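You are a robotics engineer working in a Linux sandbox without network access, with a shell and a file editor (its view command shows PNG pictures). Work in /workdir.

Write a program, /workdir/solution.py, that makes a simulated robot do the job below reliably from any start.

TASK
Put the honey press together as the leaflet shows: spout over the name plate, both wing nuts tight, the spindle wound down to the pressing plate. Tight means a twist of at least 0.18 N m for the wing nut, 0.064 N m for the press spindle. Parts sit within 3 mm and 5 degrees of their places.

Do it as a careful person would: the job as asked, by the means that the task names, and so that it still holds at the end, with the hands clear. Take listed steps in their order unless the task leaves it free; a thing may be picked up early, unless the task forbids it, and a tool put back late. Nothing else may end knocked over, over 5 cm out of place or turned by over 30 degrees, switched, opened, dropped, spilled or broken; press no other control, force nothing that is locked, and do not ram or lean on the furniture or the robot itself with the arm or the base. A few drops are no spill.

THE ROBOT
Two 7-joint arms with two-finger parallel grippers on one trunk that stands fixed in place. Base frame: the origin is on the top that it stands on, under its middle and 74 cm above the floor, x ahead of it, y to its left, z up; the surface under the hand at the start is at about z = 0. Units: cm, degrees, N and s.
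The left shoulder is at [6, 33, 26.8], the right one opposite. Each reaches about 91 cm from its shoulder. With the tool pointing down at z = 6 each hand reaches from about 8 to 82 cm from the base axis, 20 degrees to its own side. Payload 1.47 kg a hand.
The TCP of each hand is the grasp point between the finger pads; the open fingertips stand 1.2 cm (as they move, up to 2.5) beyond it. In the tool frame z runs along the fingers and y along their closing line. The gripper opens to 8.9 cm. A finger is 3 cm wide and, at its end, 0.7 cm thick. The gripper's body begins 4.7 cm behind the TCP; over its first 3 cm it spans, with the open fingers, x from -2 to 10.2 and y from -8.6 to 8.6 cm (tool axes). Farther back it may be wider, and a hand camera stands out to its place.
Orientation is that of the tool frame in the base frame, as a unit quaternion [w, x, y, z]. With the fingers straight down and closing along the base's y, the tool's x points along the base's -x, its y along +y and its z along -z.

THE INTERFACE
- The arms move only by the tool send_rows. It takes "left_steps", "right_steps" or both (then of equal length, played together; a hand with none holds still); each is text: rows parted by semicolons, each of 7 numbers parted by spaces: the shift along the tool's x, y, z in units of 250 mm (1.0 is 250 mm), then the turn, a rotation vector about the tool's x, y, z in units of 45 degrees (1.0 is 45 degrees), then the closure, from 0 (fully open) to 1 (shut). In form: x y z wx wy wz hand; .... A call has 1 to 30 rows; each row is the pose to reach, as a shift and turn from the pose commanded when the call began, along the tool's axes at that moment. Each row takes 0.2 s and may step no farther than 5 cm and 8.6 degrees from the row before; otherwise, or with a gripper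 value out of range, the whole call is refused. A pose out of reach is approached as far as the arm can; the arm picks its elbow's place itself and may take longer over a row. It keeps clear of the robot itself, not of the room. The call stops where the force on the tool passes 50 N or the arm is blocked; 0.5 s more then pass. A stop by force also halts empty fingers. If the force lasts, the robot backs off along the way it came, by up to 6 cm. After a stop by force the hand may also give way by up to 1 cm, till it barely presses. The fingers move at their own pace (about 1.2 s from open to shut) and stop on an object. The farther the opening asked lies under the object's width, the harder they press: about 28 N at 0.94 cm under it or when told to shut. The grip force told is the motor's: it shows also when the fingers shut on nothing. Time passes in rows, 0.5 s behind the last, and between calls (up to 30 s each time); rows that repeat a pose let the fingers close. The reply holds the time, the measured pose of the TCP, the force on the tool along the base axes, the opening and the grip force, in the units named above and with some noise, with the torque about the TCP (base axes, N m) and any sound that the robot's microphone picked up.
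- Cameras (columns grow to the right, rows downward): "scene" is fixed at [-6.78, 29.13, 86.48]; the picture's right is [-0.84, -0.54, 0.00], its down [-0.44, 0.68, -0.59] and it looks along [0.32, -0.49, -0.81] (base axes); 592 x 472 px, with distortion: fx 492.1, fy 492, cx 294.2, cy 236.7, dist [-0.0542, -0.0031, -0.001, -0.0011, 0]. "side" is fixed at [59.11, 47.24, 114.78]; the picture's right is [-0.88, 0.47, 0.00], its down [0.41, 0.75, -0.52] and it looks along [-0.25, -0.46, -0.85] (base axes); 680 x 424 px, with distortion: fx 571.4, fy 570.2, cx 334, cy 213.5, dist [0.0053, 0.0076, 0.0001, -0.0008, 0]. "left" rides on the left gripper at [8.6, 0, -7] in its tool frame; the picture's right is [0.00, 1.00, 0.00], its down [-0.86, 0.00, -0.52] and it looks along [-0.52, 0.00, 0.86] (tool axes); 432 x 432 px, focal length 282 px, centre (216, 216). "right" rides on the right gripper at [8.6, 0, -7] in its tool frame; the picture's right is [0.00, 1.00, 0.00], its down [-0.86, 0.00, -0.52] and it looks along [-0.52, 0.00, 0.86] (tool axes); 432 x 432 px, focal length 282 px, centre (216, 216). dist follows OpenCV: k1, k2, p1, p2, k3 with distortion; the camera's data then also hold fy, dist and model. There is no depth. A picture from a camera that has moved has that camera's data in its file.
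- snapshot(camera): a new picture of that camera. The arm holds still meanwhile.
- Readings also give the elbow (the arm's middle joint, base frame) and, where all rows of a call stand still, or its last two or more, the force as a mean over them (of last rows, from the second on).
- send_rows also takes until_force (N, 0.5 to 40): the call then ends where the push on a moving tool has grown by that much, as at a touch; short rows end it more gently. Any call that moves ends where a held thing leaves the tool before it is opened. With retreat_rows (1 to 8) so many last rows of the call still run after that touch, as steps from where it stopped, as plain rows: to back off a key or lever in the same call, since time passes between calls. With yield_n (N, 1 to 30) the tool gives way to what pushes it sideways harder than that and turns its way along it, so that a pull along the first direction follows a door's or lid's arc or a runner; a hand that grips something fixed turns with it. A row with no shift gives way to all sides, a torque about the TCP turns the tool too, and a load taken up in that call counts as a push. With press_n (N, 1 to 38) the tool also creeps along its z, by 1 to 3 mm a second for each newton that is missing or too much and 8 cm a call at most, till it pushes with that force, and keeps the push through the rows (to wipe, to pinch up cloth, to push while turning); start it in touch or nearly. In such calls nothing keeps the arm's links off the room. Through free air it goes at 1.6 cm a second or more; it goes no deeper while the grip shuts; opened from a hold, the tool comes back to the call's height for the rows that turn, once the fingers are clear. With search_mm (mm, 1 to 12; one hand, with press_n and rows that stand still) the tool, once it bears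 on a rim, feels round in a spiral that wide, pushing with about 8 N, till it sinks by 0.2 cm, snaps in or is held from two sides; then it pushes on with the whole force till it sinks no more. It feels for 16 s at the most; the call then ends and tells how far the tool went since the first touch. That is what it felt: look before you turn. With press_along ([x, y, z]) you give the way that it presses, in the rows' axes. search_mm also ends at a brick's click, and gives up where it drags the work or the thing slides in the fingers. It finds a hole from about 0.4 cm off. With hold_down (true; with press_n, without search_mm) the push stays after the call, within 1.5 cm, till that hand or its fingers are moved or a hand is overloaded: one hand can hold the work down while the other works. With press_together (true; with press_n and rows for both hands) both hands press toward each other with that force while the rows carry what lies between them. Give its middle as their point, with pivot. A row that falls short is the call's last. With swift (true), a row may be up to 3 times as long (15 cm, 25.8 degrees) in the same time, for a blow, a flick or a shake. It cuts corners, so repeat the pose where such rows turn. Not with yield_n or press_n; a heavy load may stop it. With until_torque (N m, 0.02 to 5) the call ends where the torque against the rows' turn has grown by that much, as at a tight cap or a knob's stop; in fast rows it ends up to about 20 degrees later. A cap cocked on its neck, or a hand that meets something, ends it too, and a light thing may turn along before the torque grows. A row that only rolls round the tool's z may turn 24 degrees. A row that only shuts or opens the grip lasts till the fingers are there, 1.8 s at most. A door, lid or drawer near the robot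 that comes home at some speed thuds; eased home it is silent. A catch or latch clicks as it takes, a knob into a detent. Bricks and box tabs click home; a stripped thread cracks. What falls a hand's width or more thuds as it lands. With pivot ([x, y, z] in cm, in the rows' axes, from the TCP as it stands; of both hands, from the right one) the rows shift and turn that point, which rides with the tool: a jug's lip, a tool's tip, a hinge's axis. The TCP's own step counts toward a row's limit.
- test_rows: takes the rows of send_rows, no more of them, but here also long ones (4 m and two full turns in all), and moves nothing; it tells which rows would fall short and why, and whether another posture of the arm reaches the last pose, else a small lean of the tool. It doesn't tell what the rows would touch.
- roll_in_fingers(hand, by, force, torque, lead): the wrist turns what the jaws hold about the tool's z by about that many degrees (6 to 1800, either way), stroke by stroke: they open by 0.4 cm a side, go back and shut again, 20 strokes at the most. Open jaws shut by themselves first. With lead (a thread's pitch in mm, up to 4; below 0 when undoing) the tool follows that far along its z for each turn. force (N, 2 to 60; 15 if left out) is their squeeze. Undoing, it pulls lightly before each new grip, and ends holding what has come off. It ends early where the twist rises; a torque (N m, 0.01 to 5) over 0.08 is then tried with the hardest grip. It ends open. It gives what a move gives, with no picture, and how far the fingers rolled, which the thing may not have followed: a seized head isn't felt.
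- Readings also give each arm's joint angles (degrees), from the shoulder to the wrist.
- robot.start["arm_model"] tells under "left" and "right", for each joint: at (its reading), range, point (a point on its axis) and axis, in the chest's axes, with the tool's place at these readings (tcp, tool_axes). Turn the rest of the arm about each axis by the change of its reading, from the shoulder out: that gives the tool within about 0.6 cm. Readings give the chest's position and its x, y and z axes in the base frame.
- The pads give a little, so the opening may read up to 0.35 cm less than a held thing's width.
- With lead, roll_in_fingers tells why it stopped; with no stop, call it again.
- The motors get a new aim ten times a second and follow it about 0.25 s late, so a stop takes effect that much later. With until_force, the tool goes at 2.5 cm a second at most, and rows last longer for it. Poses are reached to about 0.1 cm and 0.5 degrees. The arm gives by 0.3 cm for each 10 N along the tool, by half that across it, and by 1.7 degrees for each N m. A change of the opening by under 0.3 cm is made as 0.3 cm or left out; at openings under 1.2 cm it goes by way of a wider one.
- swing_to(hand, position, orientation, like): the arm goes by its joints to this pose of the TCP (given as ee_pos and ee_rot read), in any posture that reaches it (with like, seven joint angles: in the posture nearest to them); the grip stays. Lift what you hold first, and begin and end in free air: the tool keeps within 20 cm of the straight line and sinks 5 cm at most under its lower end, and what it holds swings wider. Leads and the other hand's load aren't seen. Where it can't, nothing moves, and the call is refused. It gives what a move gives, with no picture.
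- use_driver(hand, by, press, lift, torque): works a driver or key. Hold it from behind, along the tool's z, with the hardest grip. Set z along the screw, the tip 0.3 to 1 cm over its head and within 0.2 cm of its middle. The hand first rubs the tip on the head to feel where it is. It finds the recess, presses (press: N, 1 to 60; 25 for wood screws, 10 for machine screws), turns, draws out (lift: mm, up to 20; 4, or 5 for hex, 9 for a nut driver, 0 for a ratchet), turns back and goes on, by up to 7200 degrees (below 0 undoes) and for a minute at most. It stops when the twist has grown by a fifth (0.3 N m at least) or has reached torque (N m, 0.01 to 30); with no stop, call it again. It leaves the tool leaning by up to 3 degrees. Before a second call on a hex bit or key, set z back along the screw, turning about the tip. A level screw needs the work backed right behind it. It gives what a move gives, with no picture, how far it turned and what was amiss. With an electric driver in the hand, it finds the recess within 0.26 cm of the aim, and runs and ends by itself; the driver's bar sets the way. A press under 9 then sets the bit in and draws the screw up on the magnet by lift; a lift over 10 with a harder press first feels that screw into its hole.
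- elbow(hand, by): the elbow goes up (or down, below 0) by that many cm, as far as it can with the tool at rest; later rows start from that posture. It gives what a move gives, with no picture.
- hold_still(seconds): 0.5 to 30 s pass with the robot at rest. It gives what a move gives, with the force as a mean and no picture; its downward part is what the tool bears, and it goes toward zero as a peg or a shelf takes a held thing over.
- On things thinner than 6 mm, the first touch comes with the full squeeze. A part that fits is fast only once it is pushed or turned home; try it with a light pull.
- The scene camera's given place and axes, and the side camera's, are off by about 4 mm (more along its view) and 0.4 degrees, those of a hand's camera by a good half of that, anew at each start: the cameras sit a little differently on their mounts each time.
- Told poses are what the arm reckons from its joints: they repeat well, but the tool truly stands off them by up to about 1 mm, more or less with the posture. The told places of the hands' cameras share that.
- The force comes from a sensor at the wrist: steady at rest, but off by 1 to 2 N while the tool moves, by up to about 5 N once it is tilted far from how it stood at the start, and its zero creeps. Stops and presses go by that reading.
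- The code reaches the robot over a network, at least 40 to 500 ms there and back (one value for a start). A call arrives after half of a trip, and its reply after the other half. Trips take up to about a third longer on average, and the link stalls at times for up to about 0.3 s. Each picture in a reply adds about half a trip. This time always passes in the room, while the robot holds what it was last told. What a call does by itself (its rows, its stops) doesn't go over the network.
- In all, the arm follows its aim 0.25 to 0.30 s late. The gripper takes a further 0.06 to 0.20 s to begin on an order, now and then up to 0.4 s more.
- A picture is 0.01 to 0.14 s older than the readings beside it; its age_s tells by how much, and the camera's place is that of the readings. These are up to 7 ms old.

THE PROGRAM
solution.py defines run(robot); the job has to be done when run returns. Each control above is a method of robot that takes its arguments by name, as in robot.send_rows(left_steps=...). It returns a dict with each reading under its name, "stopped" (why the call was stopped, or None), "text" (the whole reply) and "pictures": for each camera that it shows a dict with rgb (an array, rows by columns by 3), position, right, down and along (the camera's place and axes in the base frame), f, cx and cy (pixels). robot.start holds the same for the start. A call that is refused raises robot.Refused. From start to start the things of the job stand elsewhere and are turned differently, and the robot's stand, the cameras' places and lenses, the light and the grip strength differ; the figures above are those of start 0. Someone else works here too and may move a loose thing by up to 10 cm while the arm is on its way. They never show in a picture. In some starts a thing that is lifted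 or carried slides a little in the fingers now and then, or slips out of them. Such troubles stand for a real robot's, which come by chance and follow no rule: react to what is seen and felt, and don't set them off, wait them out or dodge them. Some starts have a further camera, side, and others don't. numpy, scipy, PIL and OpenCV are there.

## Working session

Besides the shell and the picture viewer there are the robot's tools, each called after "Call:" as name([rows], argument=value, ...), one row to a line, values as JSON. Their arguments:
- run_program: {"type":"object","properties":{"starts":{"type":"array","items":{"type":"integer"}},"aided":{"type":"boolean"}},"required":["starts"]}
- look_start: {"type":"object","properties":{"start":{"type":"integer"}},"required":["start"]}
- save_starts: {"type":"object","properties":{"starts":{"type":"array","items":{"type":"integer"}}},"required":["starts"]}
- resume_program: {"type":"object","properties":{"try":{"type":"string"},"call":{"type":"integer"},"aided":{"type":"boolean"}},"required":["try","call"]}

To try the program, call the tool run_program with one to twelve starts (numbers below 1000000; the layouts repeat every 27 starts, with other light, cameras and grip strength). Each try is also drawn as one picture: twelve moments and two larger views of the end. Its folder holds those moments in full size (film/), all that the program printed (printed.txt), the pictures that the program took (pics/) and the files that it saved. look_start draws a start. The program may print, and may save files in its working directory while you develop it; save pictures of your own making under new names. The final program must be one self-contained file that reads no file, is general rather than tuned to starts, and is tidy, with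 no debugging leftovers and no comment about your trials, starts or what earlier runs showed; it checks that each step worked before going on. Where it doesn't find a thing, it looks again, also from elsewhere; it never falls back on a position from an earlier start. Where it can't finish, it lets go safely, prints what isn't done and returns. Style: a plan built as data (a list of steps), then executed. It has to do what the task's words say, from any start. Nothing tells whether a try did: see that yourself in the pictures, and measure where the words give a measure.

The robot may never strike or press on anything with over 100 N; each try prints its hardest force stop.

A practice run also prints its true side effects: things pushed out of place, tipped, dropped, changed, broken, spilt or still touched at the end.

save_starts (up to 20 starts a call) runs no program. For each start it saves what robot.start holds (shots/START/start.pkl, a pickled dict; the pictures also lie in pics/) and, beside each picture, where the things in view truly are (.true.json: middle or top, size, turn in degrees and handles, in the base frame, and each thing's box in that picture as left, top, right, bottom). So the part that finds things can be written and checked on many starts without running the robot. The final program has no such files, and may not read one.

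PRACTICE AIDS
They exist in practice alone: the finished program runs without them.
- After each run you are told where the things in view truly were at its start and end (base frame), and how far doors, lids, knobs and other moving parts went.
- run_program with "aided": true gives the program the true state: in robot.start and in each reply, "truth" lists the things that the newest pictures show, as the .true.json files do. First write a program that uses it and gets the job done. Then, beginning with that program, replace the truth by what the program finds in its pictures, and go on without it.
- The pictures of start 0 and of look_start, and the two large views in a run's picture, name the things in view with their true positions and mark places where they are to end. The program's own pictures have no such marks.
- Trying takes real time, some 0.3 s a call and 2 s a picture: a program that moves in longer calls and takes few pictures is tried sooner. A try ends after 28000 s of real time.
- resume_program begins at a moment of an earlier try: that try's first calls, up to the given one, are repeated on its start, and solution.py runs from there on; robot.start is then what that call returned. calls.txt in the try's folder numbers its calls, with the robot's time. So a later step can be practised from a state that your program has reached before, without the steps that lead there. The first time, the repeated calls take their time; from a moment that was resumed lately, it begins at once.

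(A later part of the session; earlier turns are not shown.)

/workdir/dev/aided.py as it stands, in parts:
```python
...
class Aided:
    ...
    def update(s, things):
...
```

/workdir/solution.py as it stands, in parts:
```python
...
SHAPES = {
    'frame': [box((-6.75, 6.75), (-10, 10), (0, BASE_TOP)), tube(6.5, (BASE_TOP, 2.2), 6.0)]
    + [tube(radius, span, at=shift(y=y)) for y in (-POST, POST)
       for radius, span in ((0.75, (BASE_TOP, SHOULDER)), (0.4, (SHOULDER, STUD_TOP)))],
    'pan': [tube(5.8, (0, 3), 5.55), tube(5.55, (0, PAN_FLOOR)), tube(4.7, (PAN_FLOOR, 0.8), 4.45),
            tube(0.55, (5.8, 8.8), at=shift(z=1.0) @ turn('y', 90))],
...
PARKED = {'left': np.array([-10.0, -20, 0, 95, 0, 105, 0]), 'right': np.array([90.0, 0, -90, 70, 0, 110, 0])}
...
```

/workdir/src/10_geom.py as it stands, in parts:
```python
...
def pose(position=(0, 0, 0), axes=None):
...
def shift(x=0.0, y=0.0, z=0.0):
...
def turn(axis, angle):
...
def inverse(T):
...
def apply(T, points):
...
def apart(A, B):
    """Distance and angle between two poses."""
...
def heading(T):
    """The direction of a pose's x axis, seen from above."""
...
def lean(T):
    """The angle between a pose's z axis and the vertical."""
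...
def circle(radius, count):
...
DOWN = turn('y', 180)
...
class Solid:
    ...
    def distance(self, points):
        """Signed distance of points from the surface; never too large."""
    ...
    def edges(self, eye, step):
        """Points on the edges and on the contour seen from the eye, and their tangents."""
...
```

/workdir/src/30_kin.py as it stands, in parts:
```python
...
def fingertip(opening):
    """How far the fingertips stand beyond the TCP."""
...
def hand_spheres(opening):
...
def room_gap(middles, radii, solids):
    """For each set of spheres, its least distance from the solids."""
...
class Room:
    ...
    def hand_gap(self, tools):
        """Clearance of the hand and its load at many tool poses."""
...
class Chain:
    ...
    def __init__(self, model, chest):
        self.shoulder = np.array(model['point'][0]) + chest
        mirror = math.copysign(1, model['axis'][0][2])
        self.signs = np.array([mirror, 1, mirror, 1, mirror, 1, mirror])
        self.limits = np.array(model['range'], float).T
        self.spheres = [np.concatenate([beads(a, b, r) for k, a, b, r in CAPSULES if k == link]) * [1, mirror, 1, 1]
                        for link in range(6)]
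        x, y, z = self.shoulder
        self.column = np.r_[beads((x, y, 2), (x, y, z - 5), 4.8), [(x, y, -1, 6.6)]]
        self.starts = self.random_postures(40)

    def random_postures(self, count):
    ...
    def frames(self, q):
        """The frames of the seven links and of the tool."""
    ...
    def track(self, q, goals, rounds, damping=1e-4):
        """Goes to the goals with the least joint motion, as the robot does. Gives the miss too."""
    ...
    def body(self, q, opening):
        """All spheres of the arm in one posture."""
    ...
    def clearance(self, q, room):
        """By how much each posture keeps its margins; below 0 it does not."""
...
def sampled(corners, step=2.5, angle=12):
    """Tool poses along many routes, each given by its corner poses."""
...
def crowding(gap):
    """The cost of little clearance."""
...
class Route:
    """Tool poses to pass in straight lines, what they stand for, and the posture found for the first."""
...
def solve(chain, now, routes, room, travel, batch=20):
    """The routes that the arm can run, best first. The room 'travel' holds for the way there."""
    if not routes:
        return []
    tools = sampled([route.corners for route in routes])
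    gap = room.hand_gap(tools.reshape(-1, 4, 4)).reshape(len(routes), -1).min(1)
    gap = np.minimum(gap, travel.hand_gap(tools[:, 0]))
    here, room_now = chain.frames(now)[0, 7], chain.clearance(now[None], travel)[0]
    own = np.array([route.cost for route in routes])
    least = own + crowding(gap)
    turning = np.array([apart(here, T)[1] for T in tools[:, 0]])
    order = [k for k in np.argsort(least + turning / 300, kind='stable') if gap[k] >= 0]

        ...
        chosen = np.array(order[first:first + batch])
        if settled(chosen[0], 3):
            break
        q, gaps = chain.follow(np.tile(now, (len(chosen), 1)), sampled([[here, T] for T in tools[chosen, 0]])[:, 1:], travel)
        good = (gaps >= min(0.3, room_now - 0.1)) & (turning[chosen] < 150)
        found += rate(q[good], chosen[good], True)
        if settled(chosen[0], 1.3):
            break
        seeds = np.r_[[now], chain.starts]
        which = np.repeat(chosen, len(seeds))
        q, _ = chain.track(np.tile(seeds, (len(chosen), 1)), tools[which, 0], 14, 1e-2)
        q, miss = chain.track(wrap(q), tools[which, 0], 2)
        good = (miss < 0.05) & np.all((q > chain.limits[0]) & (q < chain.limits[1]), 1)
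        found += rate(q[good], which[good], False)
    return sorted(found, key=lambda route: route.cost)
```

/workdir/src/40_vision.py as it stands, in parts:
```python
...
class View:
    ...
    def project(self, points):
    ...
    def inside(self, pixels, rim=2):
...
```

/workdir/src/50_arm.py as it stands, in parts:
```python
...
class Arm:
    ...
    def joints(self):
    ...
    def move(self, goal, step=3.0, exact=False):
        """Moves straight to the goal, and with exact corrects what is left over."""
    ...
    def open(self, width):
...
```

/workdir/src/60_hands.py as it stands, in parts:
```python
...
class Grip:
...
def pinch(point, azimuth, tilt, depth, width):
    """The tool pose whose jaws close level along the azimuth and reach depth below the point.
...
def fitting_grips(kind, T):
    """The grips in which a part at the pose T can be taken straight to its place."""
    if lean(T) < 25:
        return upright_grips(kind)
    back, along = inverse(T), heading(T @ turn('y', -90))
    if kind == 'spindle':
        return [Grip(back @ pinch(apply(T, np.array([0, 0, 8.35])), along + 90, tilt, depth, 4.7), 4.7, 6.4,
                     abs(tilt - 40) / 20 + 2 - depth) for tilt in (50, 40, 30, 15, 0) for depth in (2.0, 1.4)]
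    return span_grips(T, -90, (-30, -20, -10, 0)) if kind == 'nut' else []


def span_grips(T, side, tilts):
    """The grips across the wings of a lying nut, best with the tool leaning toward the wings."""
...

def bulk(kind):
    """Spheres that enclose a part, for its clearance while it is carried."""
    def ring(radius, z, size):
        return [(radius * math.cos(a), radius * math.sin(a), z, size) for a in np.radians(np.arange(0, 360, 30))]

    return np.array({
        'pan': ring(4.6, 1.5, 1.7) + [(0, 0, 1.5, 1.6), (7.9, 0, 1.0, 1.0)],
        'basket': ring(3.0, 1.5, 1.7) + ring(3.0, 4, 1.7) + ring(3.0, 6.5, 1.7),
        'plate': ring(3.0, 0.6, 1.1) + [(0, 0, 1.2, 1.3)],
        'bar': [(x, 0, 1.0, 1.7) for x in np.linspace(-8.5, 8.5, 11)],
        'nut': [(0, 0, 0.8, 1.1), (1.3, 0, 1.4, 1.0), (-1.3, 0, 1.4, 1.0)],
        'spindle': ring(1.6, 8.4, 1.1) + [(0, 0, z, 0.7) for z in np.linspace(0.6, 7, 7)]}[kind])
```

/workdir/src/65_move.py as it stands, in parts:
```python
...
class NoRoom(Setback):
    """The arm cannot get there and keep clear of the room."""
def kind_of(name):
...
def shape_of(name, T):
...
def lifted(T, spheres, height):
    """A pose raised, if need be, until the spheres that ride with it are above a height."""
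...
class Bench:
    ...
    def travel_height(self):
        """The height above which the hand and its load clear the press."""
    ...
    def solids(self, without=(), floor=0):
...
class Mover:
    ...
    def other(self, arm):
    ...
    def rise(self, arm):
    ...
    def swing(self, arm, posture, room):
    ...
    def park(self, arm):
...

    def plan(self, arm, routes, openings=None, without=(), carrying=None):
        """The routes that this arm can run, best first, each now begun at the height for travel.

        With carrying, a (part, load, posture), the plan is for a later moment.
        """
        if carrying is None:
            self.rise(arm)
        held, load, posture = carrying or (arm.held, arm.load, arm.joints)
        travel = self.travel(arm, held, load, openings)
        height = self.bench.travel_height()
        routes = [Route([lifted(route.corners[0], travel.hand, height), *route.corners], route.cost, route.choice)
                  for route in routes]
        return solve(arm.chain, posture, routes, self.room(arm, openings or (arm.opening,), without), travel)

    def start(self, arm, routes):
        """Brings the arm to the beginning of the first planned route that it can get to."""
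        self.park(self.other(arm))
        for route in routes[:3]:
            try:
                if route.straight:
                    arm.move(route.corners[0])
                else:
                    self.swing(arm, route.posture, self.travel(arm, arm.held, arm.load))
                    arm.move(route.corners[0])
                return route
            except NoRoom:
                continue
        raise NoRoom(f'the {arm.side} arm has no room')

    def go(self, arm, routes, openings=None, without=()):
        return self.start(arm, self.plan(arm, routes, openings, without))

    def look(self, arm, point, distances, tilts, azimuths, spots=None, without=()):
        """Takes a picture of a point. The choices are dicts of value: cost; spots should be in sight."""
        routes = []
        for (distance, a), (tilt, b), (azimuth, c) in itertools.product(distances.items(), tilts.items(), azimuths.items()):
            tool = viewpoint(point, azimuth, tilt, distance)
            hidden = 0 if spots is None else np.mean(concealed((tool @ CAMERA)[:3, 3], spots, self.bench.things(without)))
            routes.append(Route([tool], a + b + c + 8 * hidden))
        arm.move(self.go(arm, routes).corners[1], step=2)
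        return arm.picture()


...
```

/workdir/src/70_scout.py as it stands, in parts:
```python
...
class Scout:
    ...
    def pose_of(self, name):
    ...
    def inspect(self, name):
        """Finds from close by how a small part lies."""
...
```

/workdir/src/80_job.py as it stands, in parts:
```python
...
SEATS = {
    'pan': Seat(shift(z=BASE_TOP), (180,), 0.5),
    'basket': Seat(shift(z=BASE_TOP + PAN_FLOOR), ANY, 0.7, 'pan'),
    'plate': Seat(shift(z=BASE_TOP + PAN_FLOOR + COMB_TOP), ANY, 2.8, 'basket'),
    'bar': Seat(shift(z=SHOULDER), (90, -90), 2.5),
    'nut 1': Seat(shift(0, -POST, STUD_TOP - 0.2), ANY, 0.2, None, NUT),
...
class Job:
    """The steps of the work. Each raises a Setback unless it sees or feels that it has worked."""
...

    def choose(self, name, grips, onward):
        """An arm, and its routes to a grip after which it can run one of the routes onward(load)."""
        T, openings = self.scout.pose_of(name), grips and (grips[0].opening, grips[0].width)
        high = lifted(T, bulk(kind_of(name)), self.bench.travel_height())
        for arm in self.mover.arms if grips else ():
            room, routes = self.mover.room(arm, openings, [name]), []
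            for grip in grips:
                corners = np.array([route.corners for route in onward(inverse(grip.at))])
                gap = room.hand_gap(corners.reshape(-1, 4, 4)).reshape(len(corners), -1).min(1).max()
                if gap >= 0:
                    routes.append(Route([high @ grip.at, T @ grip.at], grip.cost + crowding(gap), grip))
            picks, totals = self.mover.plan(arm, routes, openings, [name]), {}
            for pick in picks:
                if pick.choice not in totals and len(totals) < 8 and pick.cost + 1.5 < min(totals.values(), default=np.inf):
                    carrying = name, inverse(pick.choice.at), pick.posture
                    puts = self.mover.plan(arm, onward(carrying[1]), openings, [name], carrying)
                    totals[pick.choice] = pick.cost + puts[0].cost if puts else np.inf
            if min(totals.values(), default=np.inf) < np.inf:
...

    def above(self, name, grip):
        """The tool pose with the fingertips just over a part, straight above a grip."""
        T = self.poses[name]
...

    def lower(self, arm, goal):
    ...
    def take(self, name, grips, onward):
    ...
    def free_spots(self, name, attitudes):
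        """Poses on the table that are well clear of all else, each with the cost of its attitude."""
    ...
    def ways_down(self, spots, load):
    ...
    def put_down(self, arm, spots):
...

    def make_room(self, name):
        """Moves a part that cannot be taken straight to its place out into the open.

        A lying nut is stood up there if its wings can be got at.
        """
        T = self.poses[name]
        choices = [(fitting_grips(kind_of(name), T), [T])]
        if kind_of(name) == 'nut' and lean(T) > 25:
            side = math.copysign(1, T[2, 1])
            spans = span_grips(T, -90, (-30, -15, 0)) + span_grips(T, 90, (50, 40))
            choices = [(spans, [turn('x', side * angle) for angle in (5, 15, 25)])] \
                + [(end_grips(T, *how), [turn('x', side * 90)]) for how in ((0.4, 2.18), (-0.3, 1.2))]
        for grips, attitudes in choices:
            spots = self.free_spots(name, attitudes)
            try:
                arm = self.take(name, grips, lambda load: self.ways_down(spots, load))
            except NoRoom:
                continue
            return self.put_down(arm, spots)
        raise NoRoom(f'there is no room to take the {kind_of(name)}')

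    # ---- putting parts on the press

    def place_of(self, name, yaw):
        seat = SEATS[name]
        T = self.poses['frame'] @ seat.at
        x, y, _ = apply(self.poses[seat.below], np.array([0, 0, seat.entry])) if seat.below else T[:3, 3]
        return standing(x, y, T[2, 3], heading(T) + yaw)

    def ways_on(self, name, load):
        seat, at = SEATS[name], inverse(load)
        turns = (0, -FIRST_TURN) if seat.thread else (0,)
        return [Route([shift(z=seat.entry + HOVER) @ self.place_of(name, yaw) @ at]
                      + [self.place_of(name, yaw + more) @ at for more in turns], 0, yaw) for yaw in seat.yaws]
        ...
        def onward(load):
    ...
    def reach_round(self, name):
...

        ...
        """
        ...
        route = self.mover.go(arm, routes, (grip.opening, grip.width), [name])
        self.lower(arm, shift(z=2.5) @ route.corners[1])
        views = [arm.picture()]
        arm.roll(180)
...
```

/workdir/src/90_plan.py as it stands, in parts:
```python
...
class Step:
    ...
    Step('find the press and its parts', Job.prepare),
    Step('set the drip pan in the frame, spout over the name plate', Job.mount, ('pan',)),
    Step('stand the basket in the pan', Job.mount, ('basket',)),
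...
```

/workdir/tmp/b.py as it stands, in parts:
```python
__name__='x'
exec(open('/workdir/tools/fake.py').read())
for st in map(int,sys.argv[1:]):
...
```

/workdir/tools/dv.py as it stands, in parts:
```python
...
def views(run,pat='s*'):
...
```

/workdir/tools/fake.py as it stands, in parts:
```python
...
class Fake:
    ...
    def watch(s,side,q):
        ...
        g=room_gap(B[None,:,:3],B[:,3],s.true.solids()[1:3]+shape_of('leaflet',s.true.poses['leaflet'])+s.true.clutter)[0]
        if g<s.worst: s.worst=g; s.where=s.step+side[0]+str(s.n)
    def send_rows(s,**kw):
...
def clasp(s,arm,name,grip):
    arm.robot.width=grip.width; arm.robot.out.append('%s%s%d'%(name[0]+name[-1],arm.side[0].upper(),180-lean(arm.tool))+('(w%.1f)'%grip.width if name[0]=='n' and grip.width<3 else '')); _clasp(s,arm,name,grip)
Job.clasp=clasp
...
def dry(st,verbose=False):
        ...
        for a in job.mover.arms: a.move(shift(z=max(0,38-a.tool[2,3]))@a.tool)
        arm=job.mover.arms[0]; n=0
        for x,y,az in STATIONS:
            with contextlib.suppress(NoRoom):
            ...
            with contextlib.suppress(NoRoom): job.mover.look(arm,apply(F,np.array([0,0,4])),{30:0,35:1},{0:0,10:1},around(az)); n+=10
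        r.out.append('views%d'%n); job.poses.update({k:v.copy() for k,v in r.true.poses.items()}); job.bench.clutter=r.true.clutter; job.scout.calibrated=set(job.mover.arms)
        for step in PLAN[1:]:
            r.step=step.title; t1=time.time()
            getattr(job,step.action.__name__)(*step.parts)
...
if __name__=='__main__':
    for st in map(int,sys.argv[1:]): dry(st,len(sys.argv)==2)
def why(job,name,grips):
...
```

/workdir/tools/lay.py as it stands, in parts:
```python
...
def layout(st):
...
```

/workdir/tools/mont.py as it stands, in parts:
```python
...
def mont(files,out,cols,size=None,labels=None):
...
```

```bash
cd /workdir && cat > tmp/c.py <<'E'
exec(open('/workdir/tools/lay.py').read())
ims=[];lab=[]
for run,name in (('013_start32' if 0 else '012_start32','nut 2'),('013_start31','spindle'),('013_start41','nut 1'),('013_start47','nut 1'),('013_start47','nut 2'),('013_start52','spindle'),('013_start34','spindle'),('013_start44','nut 2')):
    st=int(run.split('start')[1])%27; b,m=layout(st); k=kind_of(name)
    if st==14: name=min(('nut 1','nut 2'),key=lambda n:apart(b.poses[n],b.poses['rest'])[0])
    c=apply(b.poses[name],np.array([0,0,{'nut':1.1,'spindle':4.6}[k]]))
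    C=[v for v in views(run) if v.tag=='close_'+k and v.inside(v.project(c[None]),100)[0]]
    if not C: continue
    v=C[0]; p=v.project(c[None])[0].astype(int); h=100 if k=='nut' else 120
    ims.append(np.uint8(v.rgb[max(0,p[1]-h):p[1]+h,max(0,p[0]-h):p[0]+h,::-1])); lab.append('%d %s'%(st,name))
mont(ims,'tmp/a.png',4,(300,300),lab)
E
python3 tmp/c.py
```

```text
(no output)
```

View /workdir/tmp/a.png

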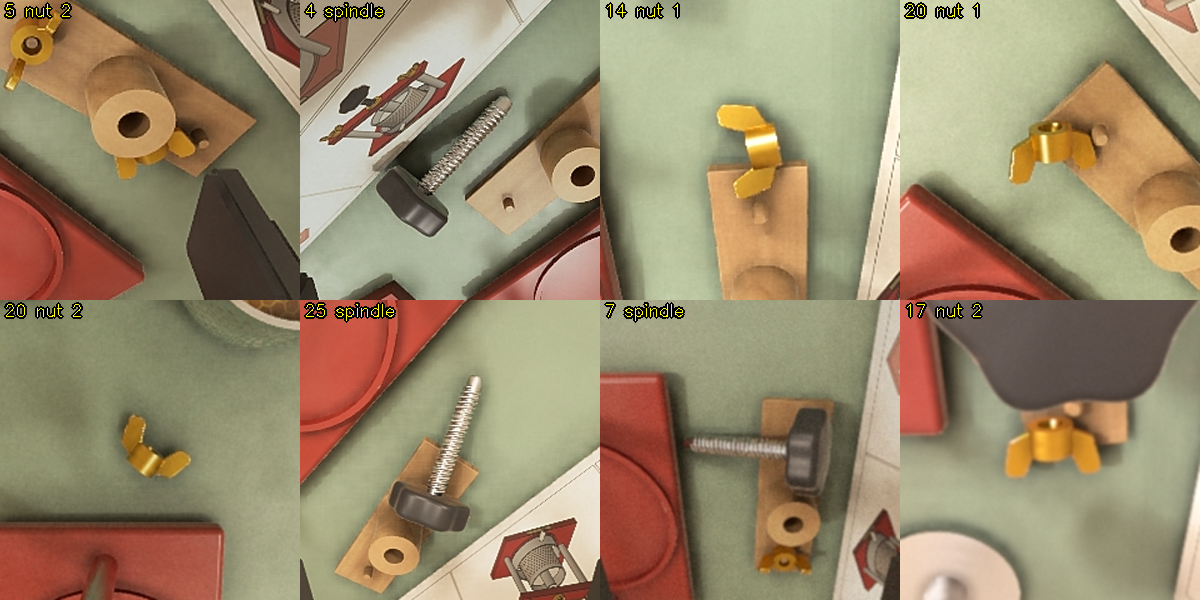

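```bash
cd /workdir && cat > tmp/c.py <<'E'
exec(open('/workdir/tools/lay.py').read())
for st in range(27):
    b,m=layout(st); out=[]
    for a in m.arms:
        S={'back':b.solids()[1:2],'side':b.solids()[2:3],'leaf':shape_of('leaflet',b.poses['leaflet'])}
        q=a.joints[None]; T=a.chain.frames(q)[0,7]
        def gaps(q):
            B=a.chain.body(q,8.88); B=B[len(a.chain.spheres[0]):]; d={k:(s[0].distance(B[:,:3])-B[:,3]) for k,s in S.items()}; k=min(d,key=lambda k:d[k].min()); return '%s %.1f@%d'%(k,d[k].min(),d[k].argmin()),d[k].min()
        g0=gaps(q[0])
        for z in np.linspace(0,38-T[2,3],10): q,_=a.chain.track(q,(shift(z=z)@T)[None],3)
        g1=gaps(q[0])
        if min(g0[1],g1[1])<2.5: out.append('%s %s -> %s q%s'%(a.side,g0[0],g1[0],a.joints.round()))
    if out: print(st,out)
print([len(s) for s in a.chain.spheres], len(hand_spheres(8)))
b,m=layout(0)
for a in m.arms: print(a.side,a.chain.frames(PARKED[a.side])[0,[3,5,7],:3,3].round().tolist(), room_gap(a.chain.body(PARKED[a.side],8.88)[None,5:,:3],a.chain.body(PARKED[a.side],8.88)[5:,3],b.solids()[1:3]))
E
python3 tmp/c.py; sed -n 1,14p dev/ex9.py
```

```text
2 ['right side 1.8@46 -> side 1.8@46 q[-61. -27.  43. 115.  18.  86. 157.]']
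3 ['right side 2.2@46 -> side 2.2@46 q[-55. -62.  28. 148.  25.  91. 140.]']
4 ['right side -1.4@46 -> side -1.4@46 q[-62. -22.  44. 124.  16.  73. 156.]']
5 ['right side 0.6@16 -> side 0.8@16 q[  35.  -18.  -12.  128.   -4.   69. -156.]']
6 ['right side -2.1@46 -> side -2.1@46 q[-61. -26.  40. 120.  16.  81. 153.]']
8 ['right side 0.8@16 -> side 1.0@16 q[  20.  -24.   -3.  132.   -1.   73. -163.]']
10 ['right side 2.4@16 -> back 5.9@64 q[ 105.  -46.  -84.  109.  -46.   81. -147.]']
14 ['right side 2.2@16 -> side 5.9@20 q[ 106.  -46.  -85.  110.  -47.   80. -146.]']
21 ['right side 0.6@16 -> side 0.9@16 q[  20.  -25.   -3.  128.   -2.   77. -163.]']
24 ['right side 0.2@16 -> side 0.5@16 q[  20.  -27.   -4.  129.   -2.   78. -164.]']
26 ['right side -2.1@46 -> side -2.1@46 q[-75. -36.   3. 130.   2.  86. 107.]']
[3, 10, 6, 11, 6, 9] 25
right [[11.0, -33.0, 56.0], [41.0, -33.0, 75.0], [48.0, -33.0, 50.0]] [3.21]
left [[1.0, 32.0, 56.0], [32.0, 38.0, 72.0], [39.0, 39.0, 48.0]] [inf]

def run(robot):
    s = Aided(robot); R, L, P = s.R, s.L, s.b.poses; m = s.m
    s.r.quiet = True
    L.move(shift(z=max(0, 36 - L.tool[2, 3])) @ L.tool)
    m.park(L); s.refresh(('scene',))
    F = P['frame']; fx, fy = F[:2, 3]; wall = fy - 37.5
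    def look(tag, *a, **k):
        s.r.tag = tag; t = time.time()
        try: v = m.look(R, *a, **k); s.update(s.r.last.get('truth') or []); log(tag, R.tool[:3, 3], R.joints.round(), '%.1fs' % (time.time() - t))
        except Setback as e: log(tag, 'FAILED', e)
    near = lambda a: {a: 0, a + 30: 1, a - 30: 1, a + 60: 2.5, a - 60: 2.5}
    far, down = {52: 0, 46: 1}, {24: 0, 12: 0.7}
    for k, (p, a) in enumerate([((33, -20), 180), ((33, 15), 180), ((33, fy + 38), 90), ((30, -10), 0), ((30, wall + 17), 0), ((33, wall + 19), 180)]):
```

```bash
cd /workdir && cat > tmp/c.py <<'E'
exec(open('/workdir/tools/lay.py').read())
b,m=layout(0); a=m.arms[0]
B=a.chain.body(np.array([21.8,-33.7,5.7,138.6,3.2,74.9,0]),8.88); k=np.argmin(B[:,1]-B[:,3]); print(k,B[k],B[k,1]-B[k,3])
ims=[]
for run in ('013_start30','013_start31'):
    st=int(run.split('start')[1])%27; b,m=layout(st)
    for v in views(run):
        if v.tag in('survey4','survey5'):
            im=np.ascontiguousarray(np.uint8(v.rgb[...,::-1]))
            for dy,c in ((0,(0,0,255)),(-2.5,(255,0,0))):
                P=v.project(np.array([(x,b.corner[1]+dy,0) for x in range(0,72,3)]))
                for p in P: cv2.circle(im,tuple(p.astype(int).tolist()),1,c,-1)
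            ims.append(im)
mont(ims[:3],'tmp/a.png',3,(432,432))
E
python3 tmp/c.py; grep -l "leant" runs/*/printed.txt runs/*/log.txt 2>/dev/null; grep -h "leant" runs/01[23]*/log.txt | head -5 | cut -c1-200
```

```text
19 [ -1.91 -43.63  54.49   4.3 ] -47.92820892910654
runs/005_start0/printed.txt
```

View /workdir/tmp/a.png

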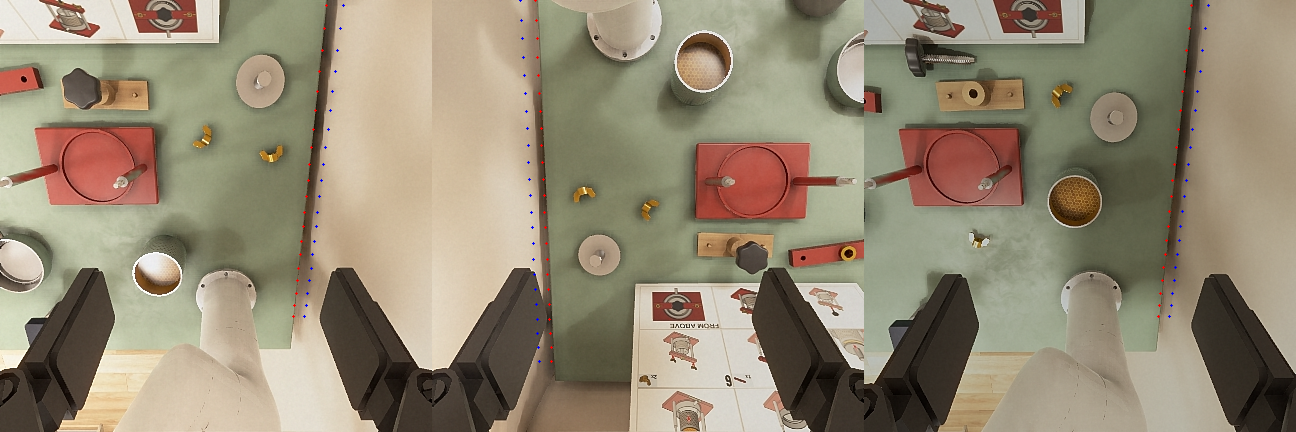

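```bash
cd /workdir && python3 - <<'E'
def sub(f,a,b):
    s=open(f).read(); assert a in s,(f,a); open(f,'w').write(s.replace(a,b))
s=open('src/60_hands.py').read()
a=s.index("    return span_grips(T, -90"); b=s.index("def bulk")
s=s[:a]+'''    if kind == 'nut' and abs(T[2, 0]) < 0.17:
        return [Grip(back @ pinch(apply(T, np.array([0, 0, 1.8])), along - 90, tilt, 0.65, 4.0), 4.0, 5.2, (30 + tilt) / 30)
                for tilt in (-30, -20, -10, 0)]
    return []


def rough_grips(kind, T):
    """Grips in which the pads meet a part at two places that face each other, however it lies."""
    solids, grips = SHAPES[kind], []
    middle = shift(*bulk(kind)[:, :3].mean(0))
    along = heading(T @ turn('y', -90)) if lean(T) > 25 else heading(T)
    for azimuth, tilt in itertools.product(range(0, 360, 15), (0, 15, -15, -30, 35, 50)):
        tool = middle @ pose(axes=(inverse(T) @ turn('z', along + azimuth) @ DOWN @ turn('y', tilt))[:3, :3])
        eye = (tool @ shift(z=-500))[:3, 3]
        x, y, z = apply(inverse(tool), np.concatenate([solid.edges(eye, 0.1)[0] for solid in solids])).T
        options = []
        for aside, tips in itertools.product(np.arange(-3, 3.1, 0.5), z.min() + np.arange(0.6, 3.5, 0.3)):
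            between, well_on = (np.abs(x - aside) < 1.6) & (z < tips + 0.1), (np.abs(x - aside) < 1.2) & (z < tips - 0.3)
            if not well_on.any():
                continue
            low, high = y[between].min(), y[between].max()
            a, b = (np.c_[x, z][well_on & touches] for touches in (y < low + 0.06, y > high - 0.06))
            if len(a) and len(b) and high - low < 6:
                skew = np.linalg.norm(np.maximum(0, np.maximum(a.min(0) - b.max(0), b.min(0) - a.max(0)))) / (high - low)
                both = np.r_[a, b]
                cost = 8 * skew + np.linalg.norm(both.mean(0)) / 2 + 0.3 / (0.2 + np.ptp(both, axis=0).max()) \\
                    + np.hypot(aside - both[:, 0].mean(), tips - 0.8 - both[:, 1].mean()) / 2 + abs(tilt) / 60
                if skew < 0.2:
                    options.append(Grip(tool @ shift(aside, (low + high) / 2, tips - fingertip(high - low)),
                                        high - low, math.ceil(2 * (high - low + 0.8)) / 2, cost))
        grips += options
    return grips


'''+s[b:]
open('src/60_hands.py','w').write(s)

s=open('src/80_job.py').read()
a=s.index("    def choose(self"); b=s.index("    def above(self")
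s=s[:a]+'''    def picks(self, arm, name, grips, onward):
        """The arm's routes to those of the grips that leave the hand room to go on; best first."""
        T, found = self.scout.pose_of(name), []
        high = lifted(T, bulk(kind_of(name)), self.bench.travel_height())
        for opening in sorted({grip.opening for grip in grips}):
            group = sorted((grip for grip in grips if grip.opening == opening), key=lambda grip: grip.cost)
            openings = opening, min(grip.width for grip in group)
            tools = sampled([[shift(z=4) @ T @ grip.at, T @ grip.at] for grip in group], 1)
            gaps = self.mover.room(arm, [opening]).hand_gap(tools.reshape(-1, 4, 4)).reshape(len(group), -1).min(1)
            room, routes, taken = self.mover.room(arm, openings, [name]), [], set()
            for k in np.argsort([grip.cost for grip in group] + crowding(gaps)):
                grip = group[k]
                if gaps[k] >= 0 and grip.at[:3, :3].tobytes() not in taken:
                    taken.add(grip.at[:3, :3].tobytes())
                    corners = np.array([route.corners for route in onward(inverse(grip.at))])
                    gap = room.hand_gap(corners.reshape(-1, 4, 4)).reshape(len(corners), -1).min(1).max()
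                    if gap >= 0:
                        routes.append(Route([high @ grip.at, T @ grip.at], grip.cost + crowding(gap), grip))
            found += self.mover.plan(arm, routes, openings, [name])
        return sorted(found, key=lambda route: route.cost)

    def choose(self, name, grips, onward):
        """An arm, and its routes to a grip after which it can run one of the routes onward(load)."""
        for arm in self.mover.arms:
            picks, totals = self.picks(arm, name, grips, onward), {}
            for pick in picks:
                grip, load = pick.choice, inverse(pick.choice.at)
                if grip not in totals and len(totals) < 8 and pick.cost + 1.5 < min(totals.values(), default=np.inf):
                    puts = self.mover.plan(arm, onward(load), (grip.opening, grip.width), [name], (name, load, pick.posture))
                    totals[grip] = pick.cost + puts[0].cost if puts else np.inf
            if min(totals.values(), default=np.inf) < np.inf:
                return arm, [pick for pick in picks if pick.choice is min(totals, key=totals.get)]
        raise NoRoom(f'there is no room to take the {kind_of(name)}')

'''+s[b:]
a=s.index("    def make_room(self"); b=s.index("    # ---- putting parts on the press")
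s=s[:a]+'''    def make_room(self, name):
        """Moves a part out into the open. A lying nut is stood up there, if the grip allows it."""
        T, attitudes = self.poses[name], [self.poses[name]]
        grips = rough_grips(kind_of(name), T)
        if kind_of(name) == 'nut' and lean(T) > 25:
            side = math.copysign(1, T[2, 1])
            attitudes = [turn('x', side * 90)]
            across = [grip for grip in grips if abs(grip.at[0, 1]) > 0.98]
            with contextlib.suppress(NoRoom):
                return self.move_aside(name, across, [turn('x', side * angle) for angle in (5, 15, 25)])
        self.move_aside(name, grips, attitudes)

    def move_aside(self, name, grips, attitudes):
        spots = self.free_spots(name, attitudes)
        self.put_down(self.take(name, grips, lambda load: self.ways_down(spots, load)), spots)

    def clear_way(self, name):
        """Moves a small part aside now if the built-up press would leave no room to take it."""
        self.scout.inspect(name)
        now = dict(self.poses)
        try:
            for part in ('pan', 'basket', 'plate', 'bar'):
                self.poses[part] = self.place_of(part, SEATS[part].yaws[0])
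            self.choose(name, fitting_grips(kind_of(name), now[name]), lambda load: self.ways_on(name, load))
            return
        except NoRoom:
            pass
        finally:
            self.poses.update(now)
        with contextlib.suppress(NoRoom):
            self.make_room(name)

'''+s[b:]
s=s.replace("self.lower(arm, shift(z=2.5) @ route.corners[1])","self.lower(arm, shift(z=2.5) @ route.corners[2])")
open('src/80_job.py','w').write(s)
sub('src/90_plan.py',"""    Step('set the drip pan""","""    Step('see that the first wing nut stays within reach', Job.clear_way, ('nut 1',)),
    Step('see that the second wing nut stays within reach', Job.clear_way, ('nut 2',)),
    Step('see that the spindle stays within reach', Job.clear_way, ('spindle',)),
    Step('set the drip pan""")

s=open('src/65_move.py').read()
a=s.index("    def plan(self"); b=s.index("    def go(self")
s=s[:a]+'''    def plan(self, arm, routes, openings=None, without=(), carrying=None):
        """The routes that this arm can run, best first. Each gains two corners at the height for
        travel: one well clear of the walls, and one straight above its beginning.

        With carrying, a (part, load, posture), the plan is for a later moment.
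        """
        if not routes:
            return []
        if carrying is None:
            self.rise(arm)
        held, load, posture = carrying or (arm.held, arm.load, arm.joints)
        travel, height = self.travel(arm, held, load, openings), self.bench.travel_height()
        tops = np.array([lifted(route.corners[0], travel.hand, height) for route in routes])
        entries = np.array([shift(-x, y) @ tops for x in (0, 2) for y in (0, 2)])
        first = np.argmax([travel.hand_gap(tools) >= 0 for tools in entries], 0)
        routes = [Route([entries[first[k], k], tops[k], *route.corners], route.cost, route.choice)
                  for k, route in enumerate(routes)]
        return solve(arm.chain, posture, routes, self.room(arm, openings or (arm.opening,), without), travel)

    def start(self, arm, routes):
        """Brings the arm above the beginning of the first planned route that it can get to."""
        self.park(self.other(arm))
        tried = []
        for route in routes:
            if len(tried) < 6 and all(np.abs(route.posture - posture).max() > 25 for posture in tried):
                tried.append(route.posture)
                with contextlib.suppress(NoRoom):
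                    if route.straight:
                        arm.move(route.corners[0])
                    else:
                        self.swing(arm, route.posture, self.travel(arm, arm.held, arm.load))
                    arm.move(route.corners[1])
                    return route
        raise NoRoom(f'the {arm.side} arm has no room')

'''+s[b:]
s=s.replace("arm.move(self.go(arm, routes).corners[1], step=2)","arm.move(self.go(arm, routes).corners[-1], step=2)")
open('src/65_move.py','w').write(s)
sub('src/30_kin.py',"self.starts = self.random_postures(40)","self.starts = self.random_postures(200)")
sub('src/30_kin.py',"seeds = np.r_[[now], chain.starts]","seeds = np.r_[[now], chain.starts[:800 // len(chosen)]]")
sub('src/30_kin.py',"""    if not routes:
        return []
    tools = sampled""","""    tools = sampled""")
sub('tools/fake.py',"        arm=job.mover.arms[0]; n=0\n","        arm=job.mover.arms[0]; n=0\n")
sub('tools/fake.py',"if g<s.worst:","if g<s.worst and s.n>6:")
sub('tools/fake.py',"if name[0]=='n' and grip.width<3 else","if name in SMALL and grip.width<3.9 else")
sub('tools/fake.py',"r.step=step.title; t1=time.time()","r.step=step.title; t1=time.time(); r.out+=['|']*(step.parts==('pan',))")
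E
export OMP_NUM_THREADS=1; python3 - <<'E'
exec(open('/workdir/tools/lay.py').read())
import time
b,m=layout(5)
for n in SMALL:
    t=time.time(); G=rough_grips(kind_of(n),b.poses[n]); print(n,len(G),time.time()-t,sorted({g.opening for g in G}))
E
timeout 300 python3 tools/fake.py 5
```

```text
spindle 1134 0.7743058204650879 [1.0, 2.0, 2.5, 5.5, 6.0]
nut 1 3059 0.7882194519042969 [1.5, 3.0, 5.0]
nut 2 3369 0.8528308868408203 [2.5, 3.0, 4.0, 4.5, 5.0]
see that the first wing nut stays within reach 1.3s 44 [ 13.68   3.13  23.46 115.95  -1.42  61.18  37.79]
see that the second wing nut stays within reach 6.2s 67 [ 25.94 -30.54  26.66 142.06   6.32  94.76 -15.17]
see that the spindle stays within reach 3.0s 90 [ 38.05 -23.98  33.53 148.03 -21.24  26.79  58.4 ]
set the drip pan in the frame, spout over the name plate 1.7s 114 [  13.3   -21.27   26.96  147.14   11.95   52.6  -103.66]
stand the basket in the pan 2.3s 139 [ -7.75 -28.48  44.26 142.26  22.38  60.91 -68.49]
lay the pressing plate in the basket 1.6s 164 [-36.43 -55.71  60.04 138.19  46.33  81.67 134.28]
put the cross bar on the posts 0.8s 188 [  4.   -28.07  29.79 131.84  14.11  73.47 -18.29]
start the first wing nut 1.8s 220 [  3.47 -35.97  19.34 134.93  11.4   79.68 -72.74]
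tighten the first wing nut 0.6s 237 [-30.12 -50.78  42.21 137.51  31.47  85.48  41.96]
start the second wing nut 6.5s 273 [ 28.44 -15.49  17.18 120.22   4.69  74.65 133.79]
tighten the second wing nut 2.2s 290 [ 10.47 -16.93  34.26 123.27   9.98  71.12  85.3 ]
start the spindle in the bar 1.4s 322 [-28.   -41.97  44.9  118.94  28.21  93.14 100.22]
wind the spindle down to the plate 0.8s 339 [-23.86 -40.95  47.15 126.55  28.85  84.74 102.4 ]
5 32s calls 339 swings 17 gap 2.1(he postsr171) views46 n2R29(w3.9) ASIDE90 seR34(w1.1) ASIDE75 | pnR0 btR0 peR0 brR0 n1R0 n2L0 seR40
```

```bash
cd /workdir && cat > tools/dry.sh <<'E'
#!/bin/bash
cd /workdir; export OMP_NUM_THREADS=1
L=("$@"); [ ${#L[@]} -eq 0 ] && L=($(seq 0 26))
A=(); B=(); for i in "${!L[@]}"; do if ((i%2)); then B+=(${L[$i]}); else A+=(${L[$i]}); fi; done
(QUIET=1 timeout 1500 python3 tools/fake.py "${A[@]}" > tmp/d1.txt 2>&1 & QUIET=1 timeout 1500 python3 tools/fake.py "${B[@]}" > tmp/d2.txt 2>&1; wait); sort -n tmp/d1.txt tmp/d2.txt | cut -c1-230
E
chmod +x tools/dry.sh; sed -i "s/dry(st,len(sys.argv)==2)/dry(st,'QUIET' not in os.environ)/" tools/fake.py; sed -i "s/r.out.append('views%d'%n); /r.out+=['views%d'%n]*(n<46); /" tools/fake.py; tools/dry.sh
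```

```text
0 33s calls 226 swings 12 gap 3.3( the panr108) n1R0(w1.2) ASIDE90 | pnR15 btR0 peR0 brR0 n1R0(w1.2) ASIDE90 n1R0(w1.2) ASIDE90 FAIL start the first wing nut: there is no room to take the nut
1 26s calls 319 swings 14 gap 2.6(e basketr133) n1R14 ASIDE25 | pnR0 btR29 peR0 brR0 n1R0 n2R14 seR0
2 29s calls 322 swings 17 gap 1.6( the barr286) n1R29 ASIDE25 | pnR0 btR15 peR15 brR0 n1R0 n2R0 seR14
3 37s calls 336 swings 20 gap 1.9(hin reachr60) n1R0(w1.2) ASIDE90 n2R14(w3.4) ASIDE90 | pnR14 btR14 peR0 brR0 n1R29 n2R29 seR1
4 33s calls 337 swings 21 gap 0.4(hin reachr81) n1R14(w1.2) ASIDE90 seR29 ASIDE75 | pnR0 btR0 peR0 brR0 n1R30 n2R29 seR29
5 31s calls 339 swings 17 gap 2.1(he postsr171) n2R29(w3.9) ASIDE90 seR34(w1.1) ASIDE75 | pnR0 btR0 peR0 brR0 n1R0 n2L0 seR40
6 31s calls 324 swings 29 gap 1.9(he postsr158) n1R14 ASIDE25 | pnR14 btR14 peR0 brR0 n1R0 n2R0 seR0
7 29s calls 321 swings 19 gap 2.3(wing nutr236) seR15(w1.1) ASIDE69 | pnR15 btR14 peR0 brR0 n1R29 n2R0 seR0
8 28s calls 307 swings 22 gap 2.3(e basketr111) | pnR0 btR0 peR0 brR0 n1R29 n2R19 seR14
9 30s calls 335 swings 16 gap 1.9(wing nutr201) n2R29 ASIDE25 seR14 ASIDE69 | pnR15 btR15 peR0 brR0 n1R29 n2R0 seR39
10 50s calls 338 swings 20 gap 2.1(hin reachr50) n1R15 ASIDE25 n2R49(w2.2) ASIDE90 | pnR0 btR14 peR0 brR0 n1R0 n2R30 seR1
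11 25s calls 310 swings 23 gap 1.5(wing nutr222) | pnR14 btR15 peR0 brR0 n1R30 n2R0 seR0
12 42s calls 256 swings 30 gap 1.5(hin reachr50) n1R15(w3.9) ASIDE90 n2R29(w2.2) ASIDE90 | pnR0 btR14 peR0 brR0 n1R0(w1.2) ASIDE90 n1R15(w3.9) ASIDE90 FAIL start the first wing nut: there is no room to take the nut
13 38s calls 335 swings 11 gap 1.5(he postsr171) n1R29(w3.9) ASIDE90 n2R0(w3.9) ASIDE90 | pnR14 btR0 peR0 brR0 n1R30 n2R0 seR0
14 37s calls 226 swings 13 gap 0.9(ame plater81) n1R14(w1.2) ASIDE90 | pnR15 btR14 peR0 brR0 n1R0(w1.2) ASIDE90 n1R0(w1.2) ASIDE90 FAIL start the first wing nut: there is no room to take the nut
15 29s calls 320 swings 12 gap 3.0(wing nutr236) n1R30(w3.4) ASIDE90 | pnR14 btR0 peR0 brR0 n1R29 n2R0 seR0
16 29s calls 281 swings 13 gap 2.0(wing nutr236) n1R0(w1.2) ASIDE90 | pnR0 btR0 peR0 brR0 n1R29 n2R0 FAIL start the spindle in the bar: there is no room to take the spindle
17 19s calls 320 swings 8 gap 2.3(he postsr157) n1R49 ASIDE15 | pnR15 btR15 peR0 brR0 n1R0 n2R29 seR0
18 57s calls 371 swings 31 gap -3.1( the barr346) n1R15(w1.2) ASIDE90 | pnR15 btR0 peR14 brR0 n1R29(w1.2) ASIDE90 n1R14 ASIDE25 n1R0 n2R0 seR14
19 31s calls 69 swings 6 gap 7.6(hin reachr37) | pnR15 FAIL set the drip pan in the frame, spout over the name plate: the right arm has no room
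20 42s calls 376 swings 37 gap 2.8( the barr332) n1R15(w1.3) ASIDE90 | pnR0 btR14 peR0 brR0 n1R0(w1.2) ASIDE90 n1R15 ASIDE25 n1R0 n2L20 seR39
21 28s calls 321 swings 16 gap 1.9(hin reachr66) n1R0(w1.2) ASIDE90 | pnR14 btR14 peR0 brR0 n1R29 n2R29 seR0
22 33s calls 85 swings 6 gap 7.9(hin reachr58) n2R0(w1.2) ASIDE90 | pnR15 FAIL set the drip pan in the frame, spout over the name plate: the right arm has no room
23 27s calls 307 swings 24 gap 2.2(wing nutr222) | pnR15 btR29 peR0 brR0 n1R30 n2R0 seR0
24 25s calls 307 swings 21 gap 1.4(wing nutr222) | pnR0 btR14 peR0 brR0 n1R29 n2R0 seR15
25 30s calls 322 swings 16 gap 2.3(hin reachr49) n1R0(w1.2) ASIDE90 | pnR15 btR0 peR0 brR0 n1L30 n2R29 seR29
26 35s calls 322 swings 17 gap 2.0(e basketr126) n1R49(w1.2) ASIDE90 | pnR15 btR0 peR0 brR0 n1R30 n2R0 seR0
```

```bash
cd /workdir && cat > tmp/b.py <<'E'
__name__='x'
exec(open('/workdir/tools/fake.py').read())
job=dry(19); arm=job.mover.arms[0]; print(arm.joints, arm.tool[:3,3], heading(arm.tool))
R=job.mover.plan(arm,job.ways_on('pan',arm.load),(arm.opening,arm.grip.opening)); print(len(R))
tr=job.mover.travel(arm,arm.held,arm.load)
for r in R[:60:10]: print(r.posture.round(),round(r.cost,1),r.straight,heading(r.corners[0]),arm.chain.clearance(np.array([arm.joints,r.posture]),tr))
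E
cat > tmp/c.py <<'E'
__name__='x'
exec(open('/workdir/tools/fake.py').read())
job=dry(0); arm=job.mover.arms[0]; name='nut 1'; T=job.poses[name]; print(T)
G=[g for g in rough_grips('nut',T) if abs(g.at[0,1])>.98]; print(len(G))
spots=job.free_spots(name,[turn('x',a) for a in (5,15,25)]); onward=lambda load: job.ways_down(spots,load)
P=job.picks(arm,name,G,onward); seen=set()
for p in P:
    g=p.choice
    if g not in seen:
        seen.add(g); print('pick',round(p.cost,1),g.at[:3,3],g.at[:3,2],g.at[:3,0],len(job.mover.plan(arm,onward(inverse(g.at)),(g.opening,g.width),[name],(name,inverse(g.at),p.posture))))
E
export OMP_NUM_THREADS=1; (python3 tmp/b.py > tmp/d1.txt 2>&1 & python3 tmp/c.py > tmp/d2.txt 2>&1; wait); cat tmp/d1.txt tmp/d2.txt | cut -c1-200
```

```text
19 38s calls 69 swings 6 gap 7.6(hin reachr37) | pnR15 FAIL set the drip pan in the frame, spout over the name plate: the right arm has no room
[ 10.82 -46.62  34.95 144.48  37.29  86.78  52.1 ] [16.4  -6.51 24.56] -22.999999908034006
11
[ -42.  -34.   34.  141. -145.  -68.  -85.] 5.8 False -119.99999999999999 [3.56 2.39]
[117. -68. -44. 144. 131. -83.  32.] 8.2 False -119.99999999999999 [3.56 0.56]
0 35s calls 226 swings 12 gap 3.3( the panr108) n1R0(w1.2) ASIDE90 | pnR15 btR0 peR0 brR0 n1R0(w1.2) ASIDE90 n1R0(w1.2) ASIDE90 FAIL start the first wing nut: there is no room to take the nut
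[[ 1.   -0.   -0.   30.  ]
 [-0.   -0.   -1.   14.44]
 [ 0.    1.   -0.    0.89]
 [ 0.    0.    0.    1.  ]]
483
```

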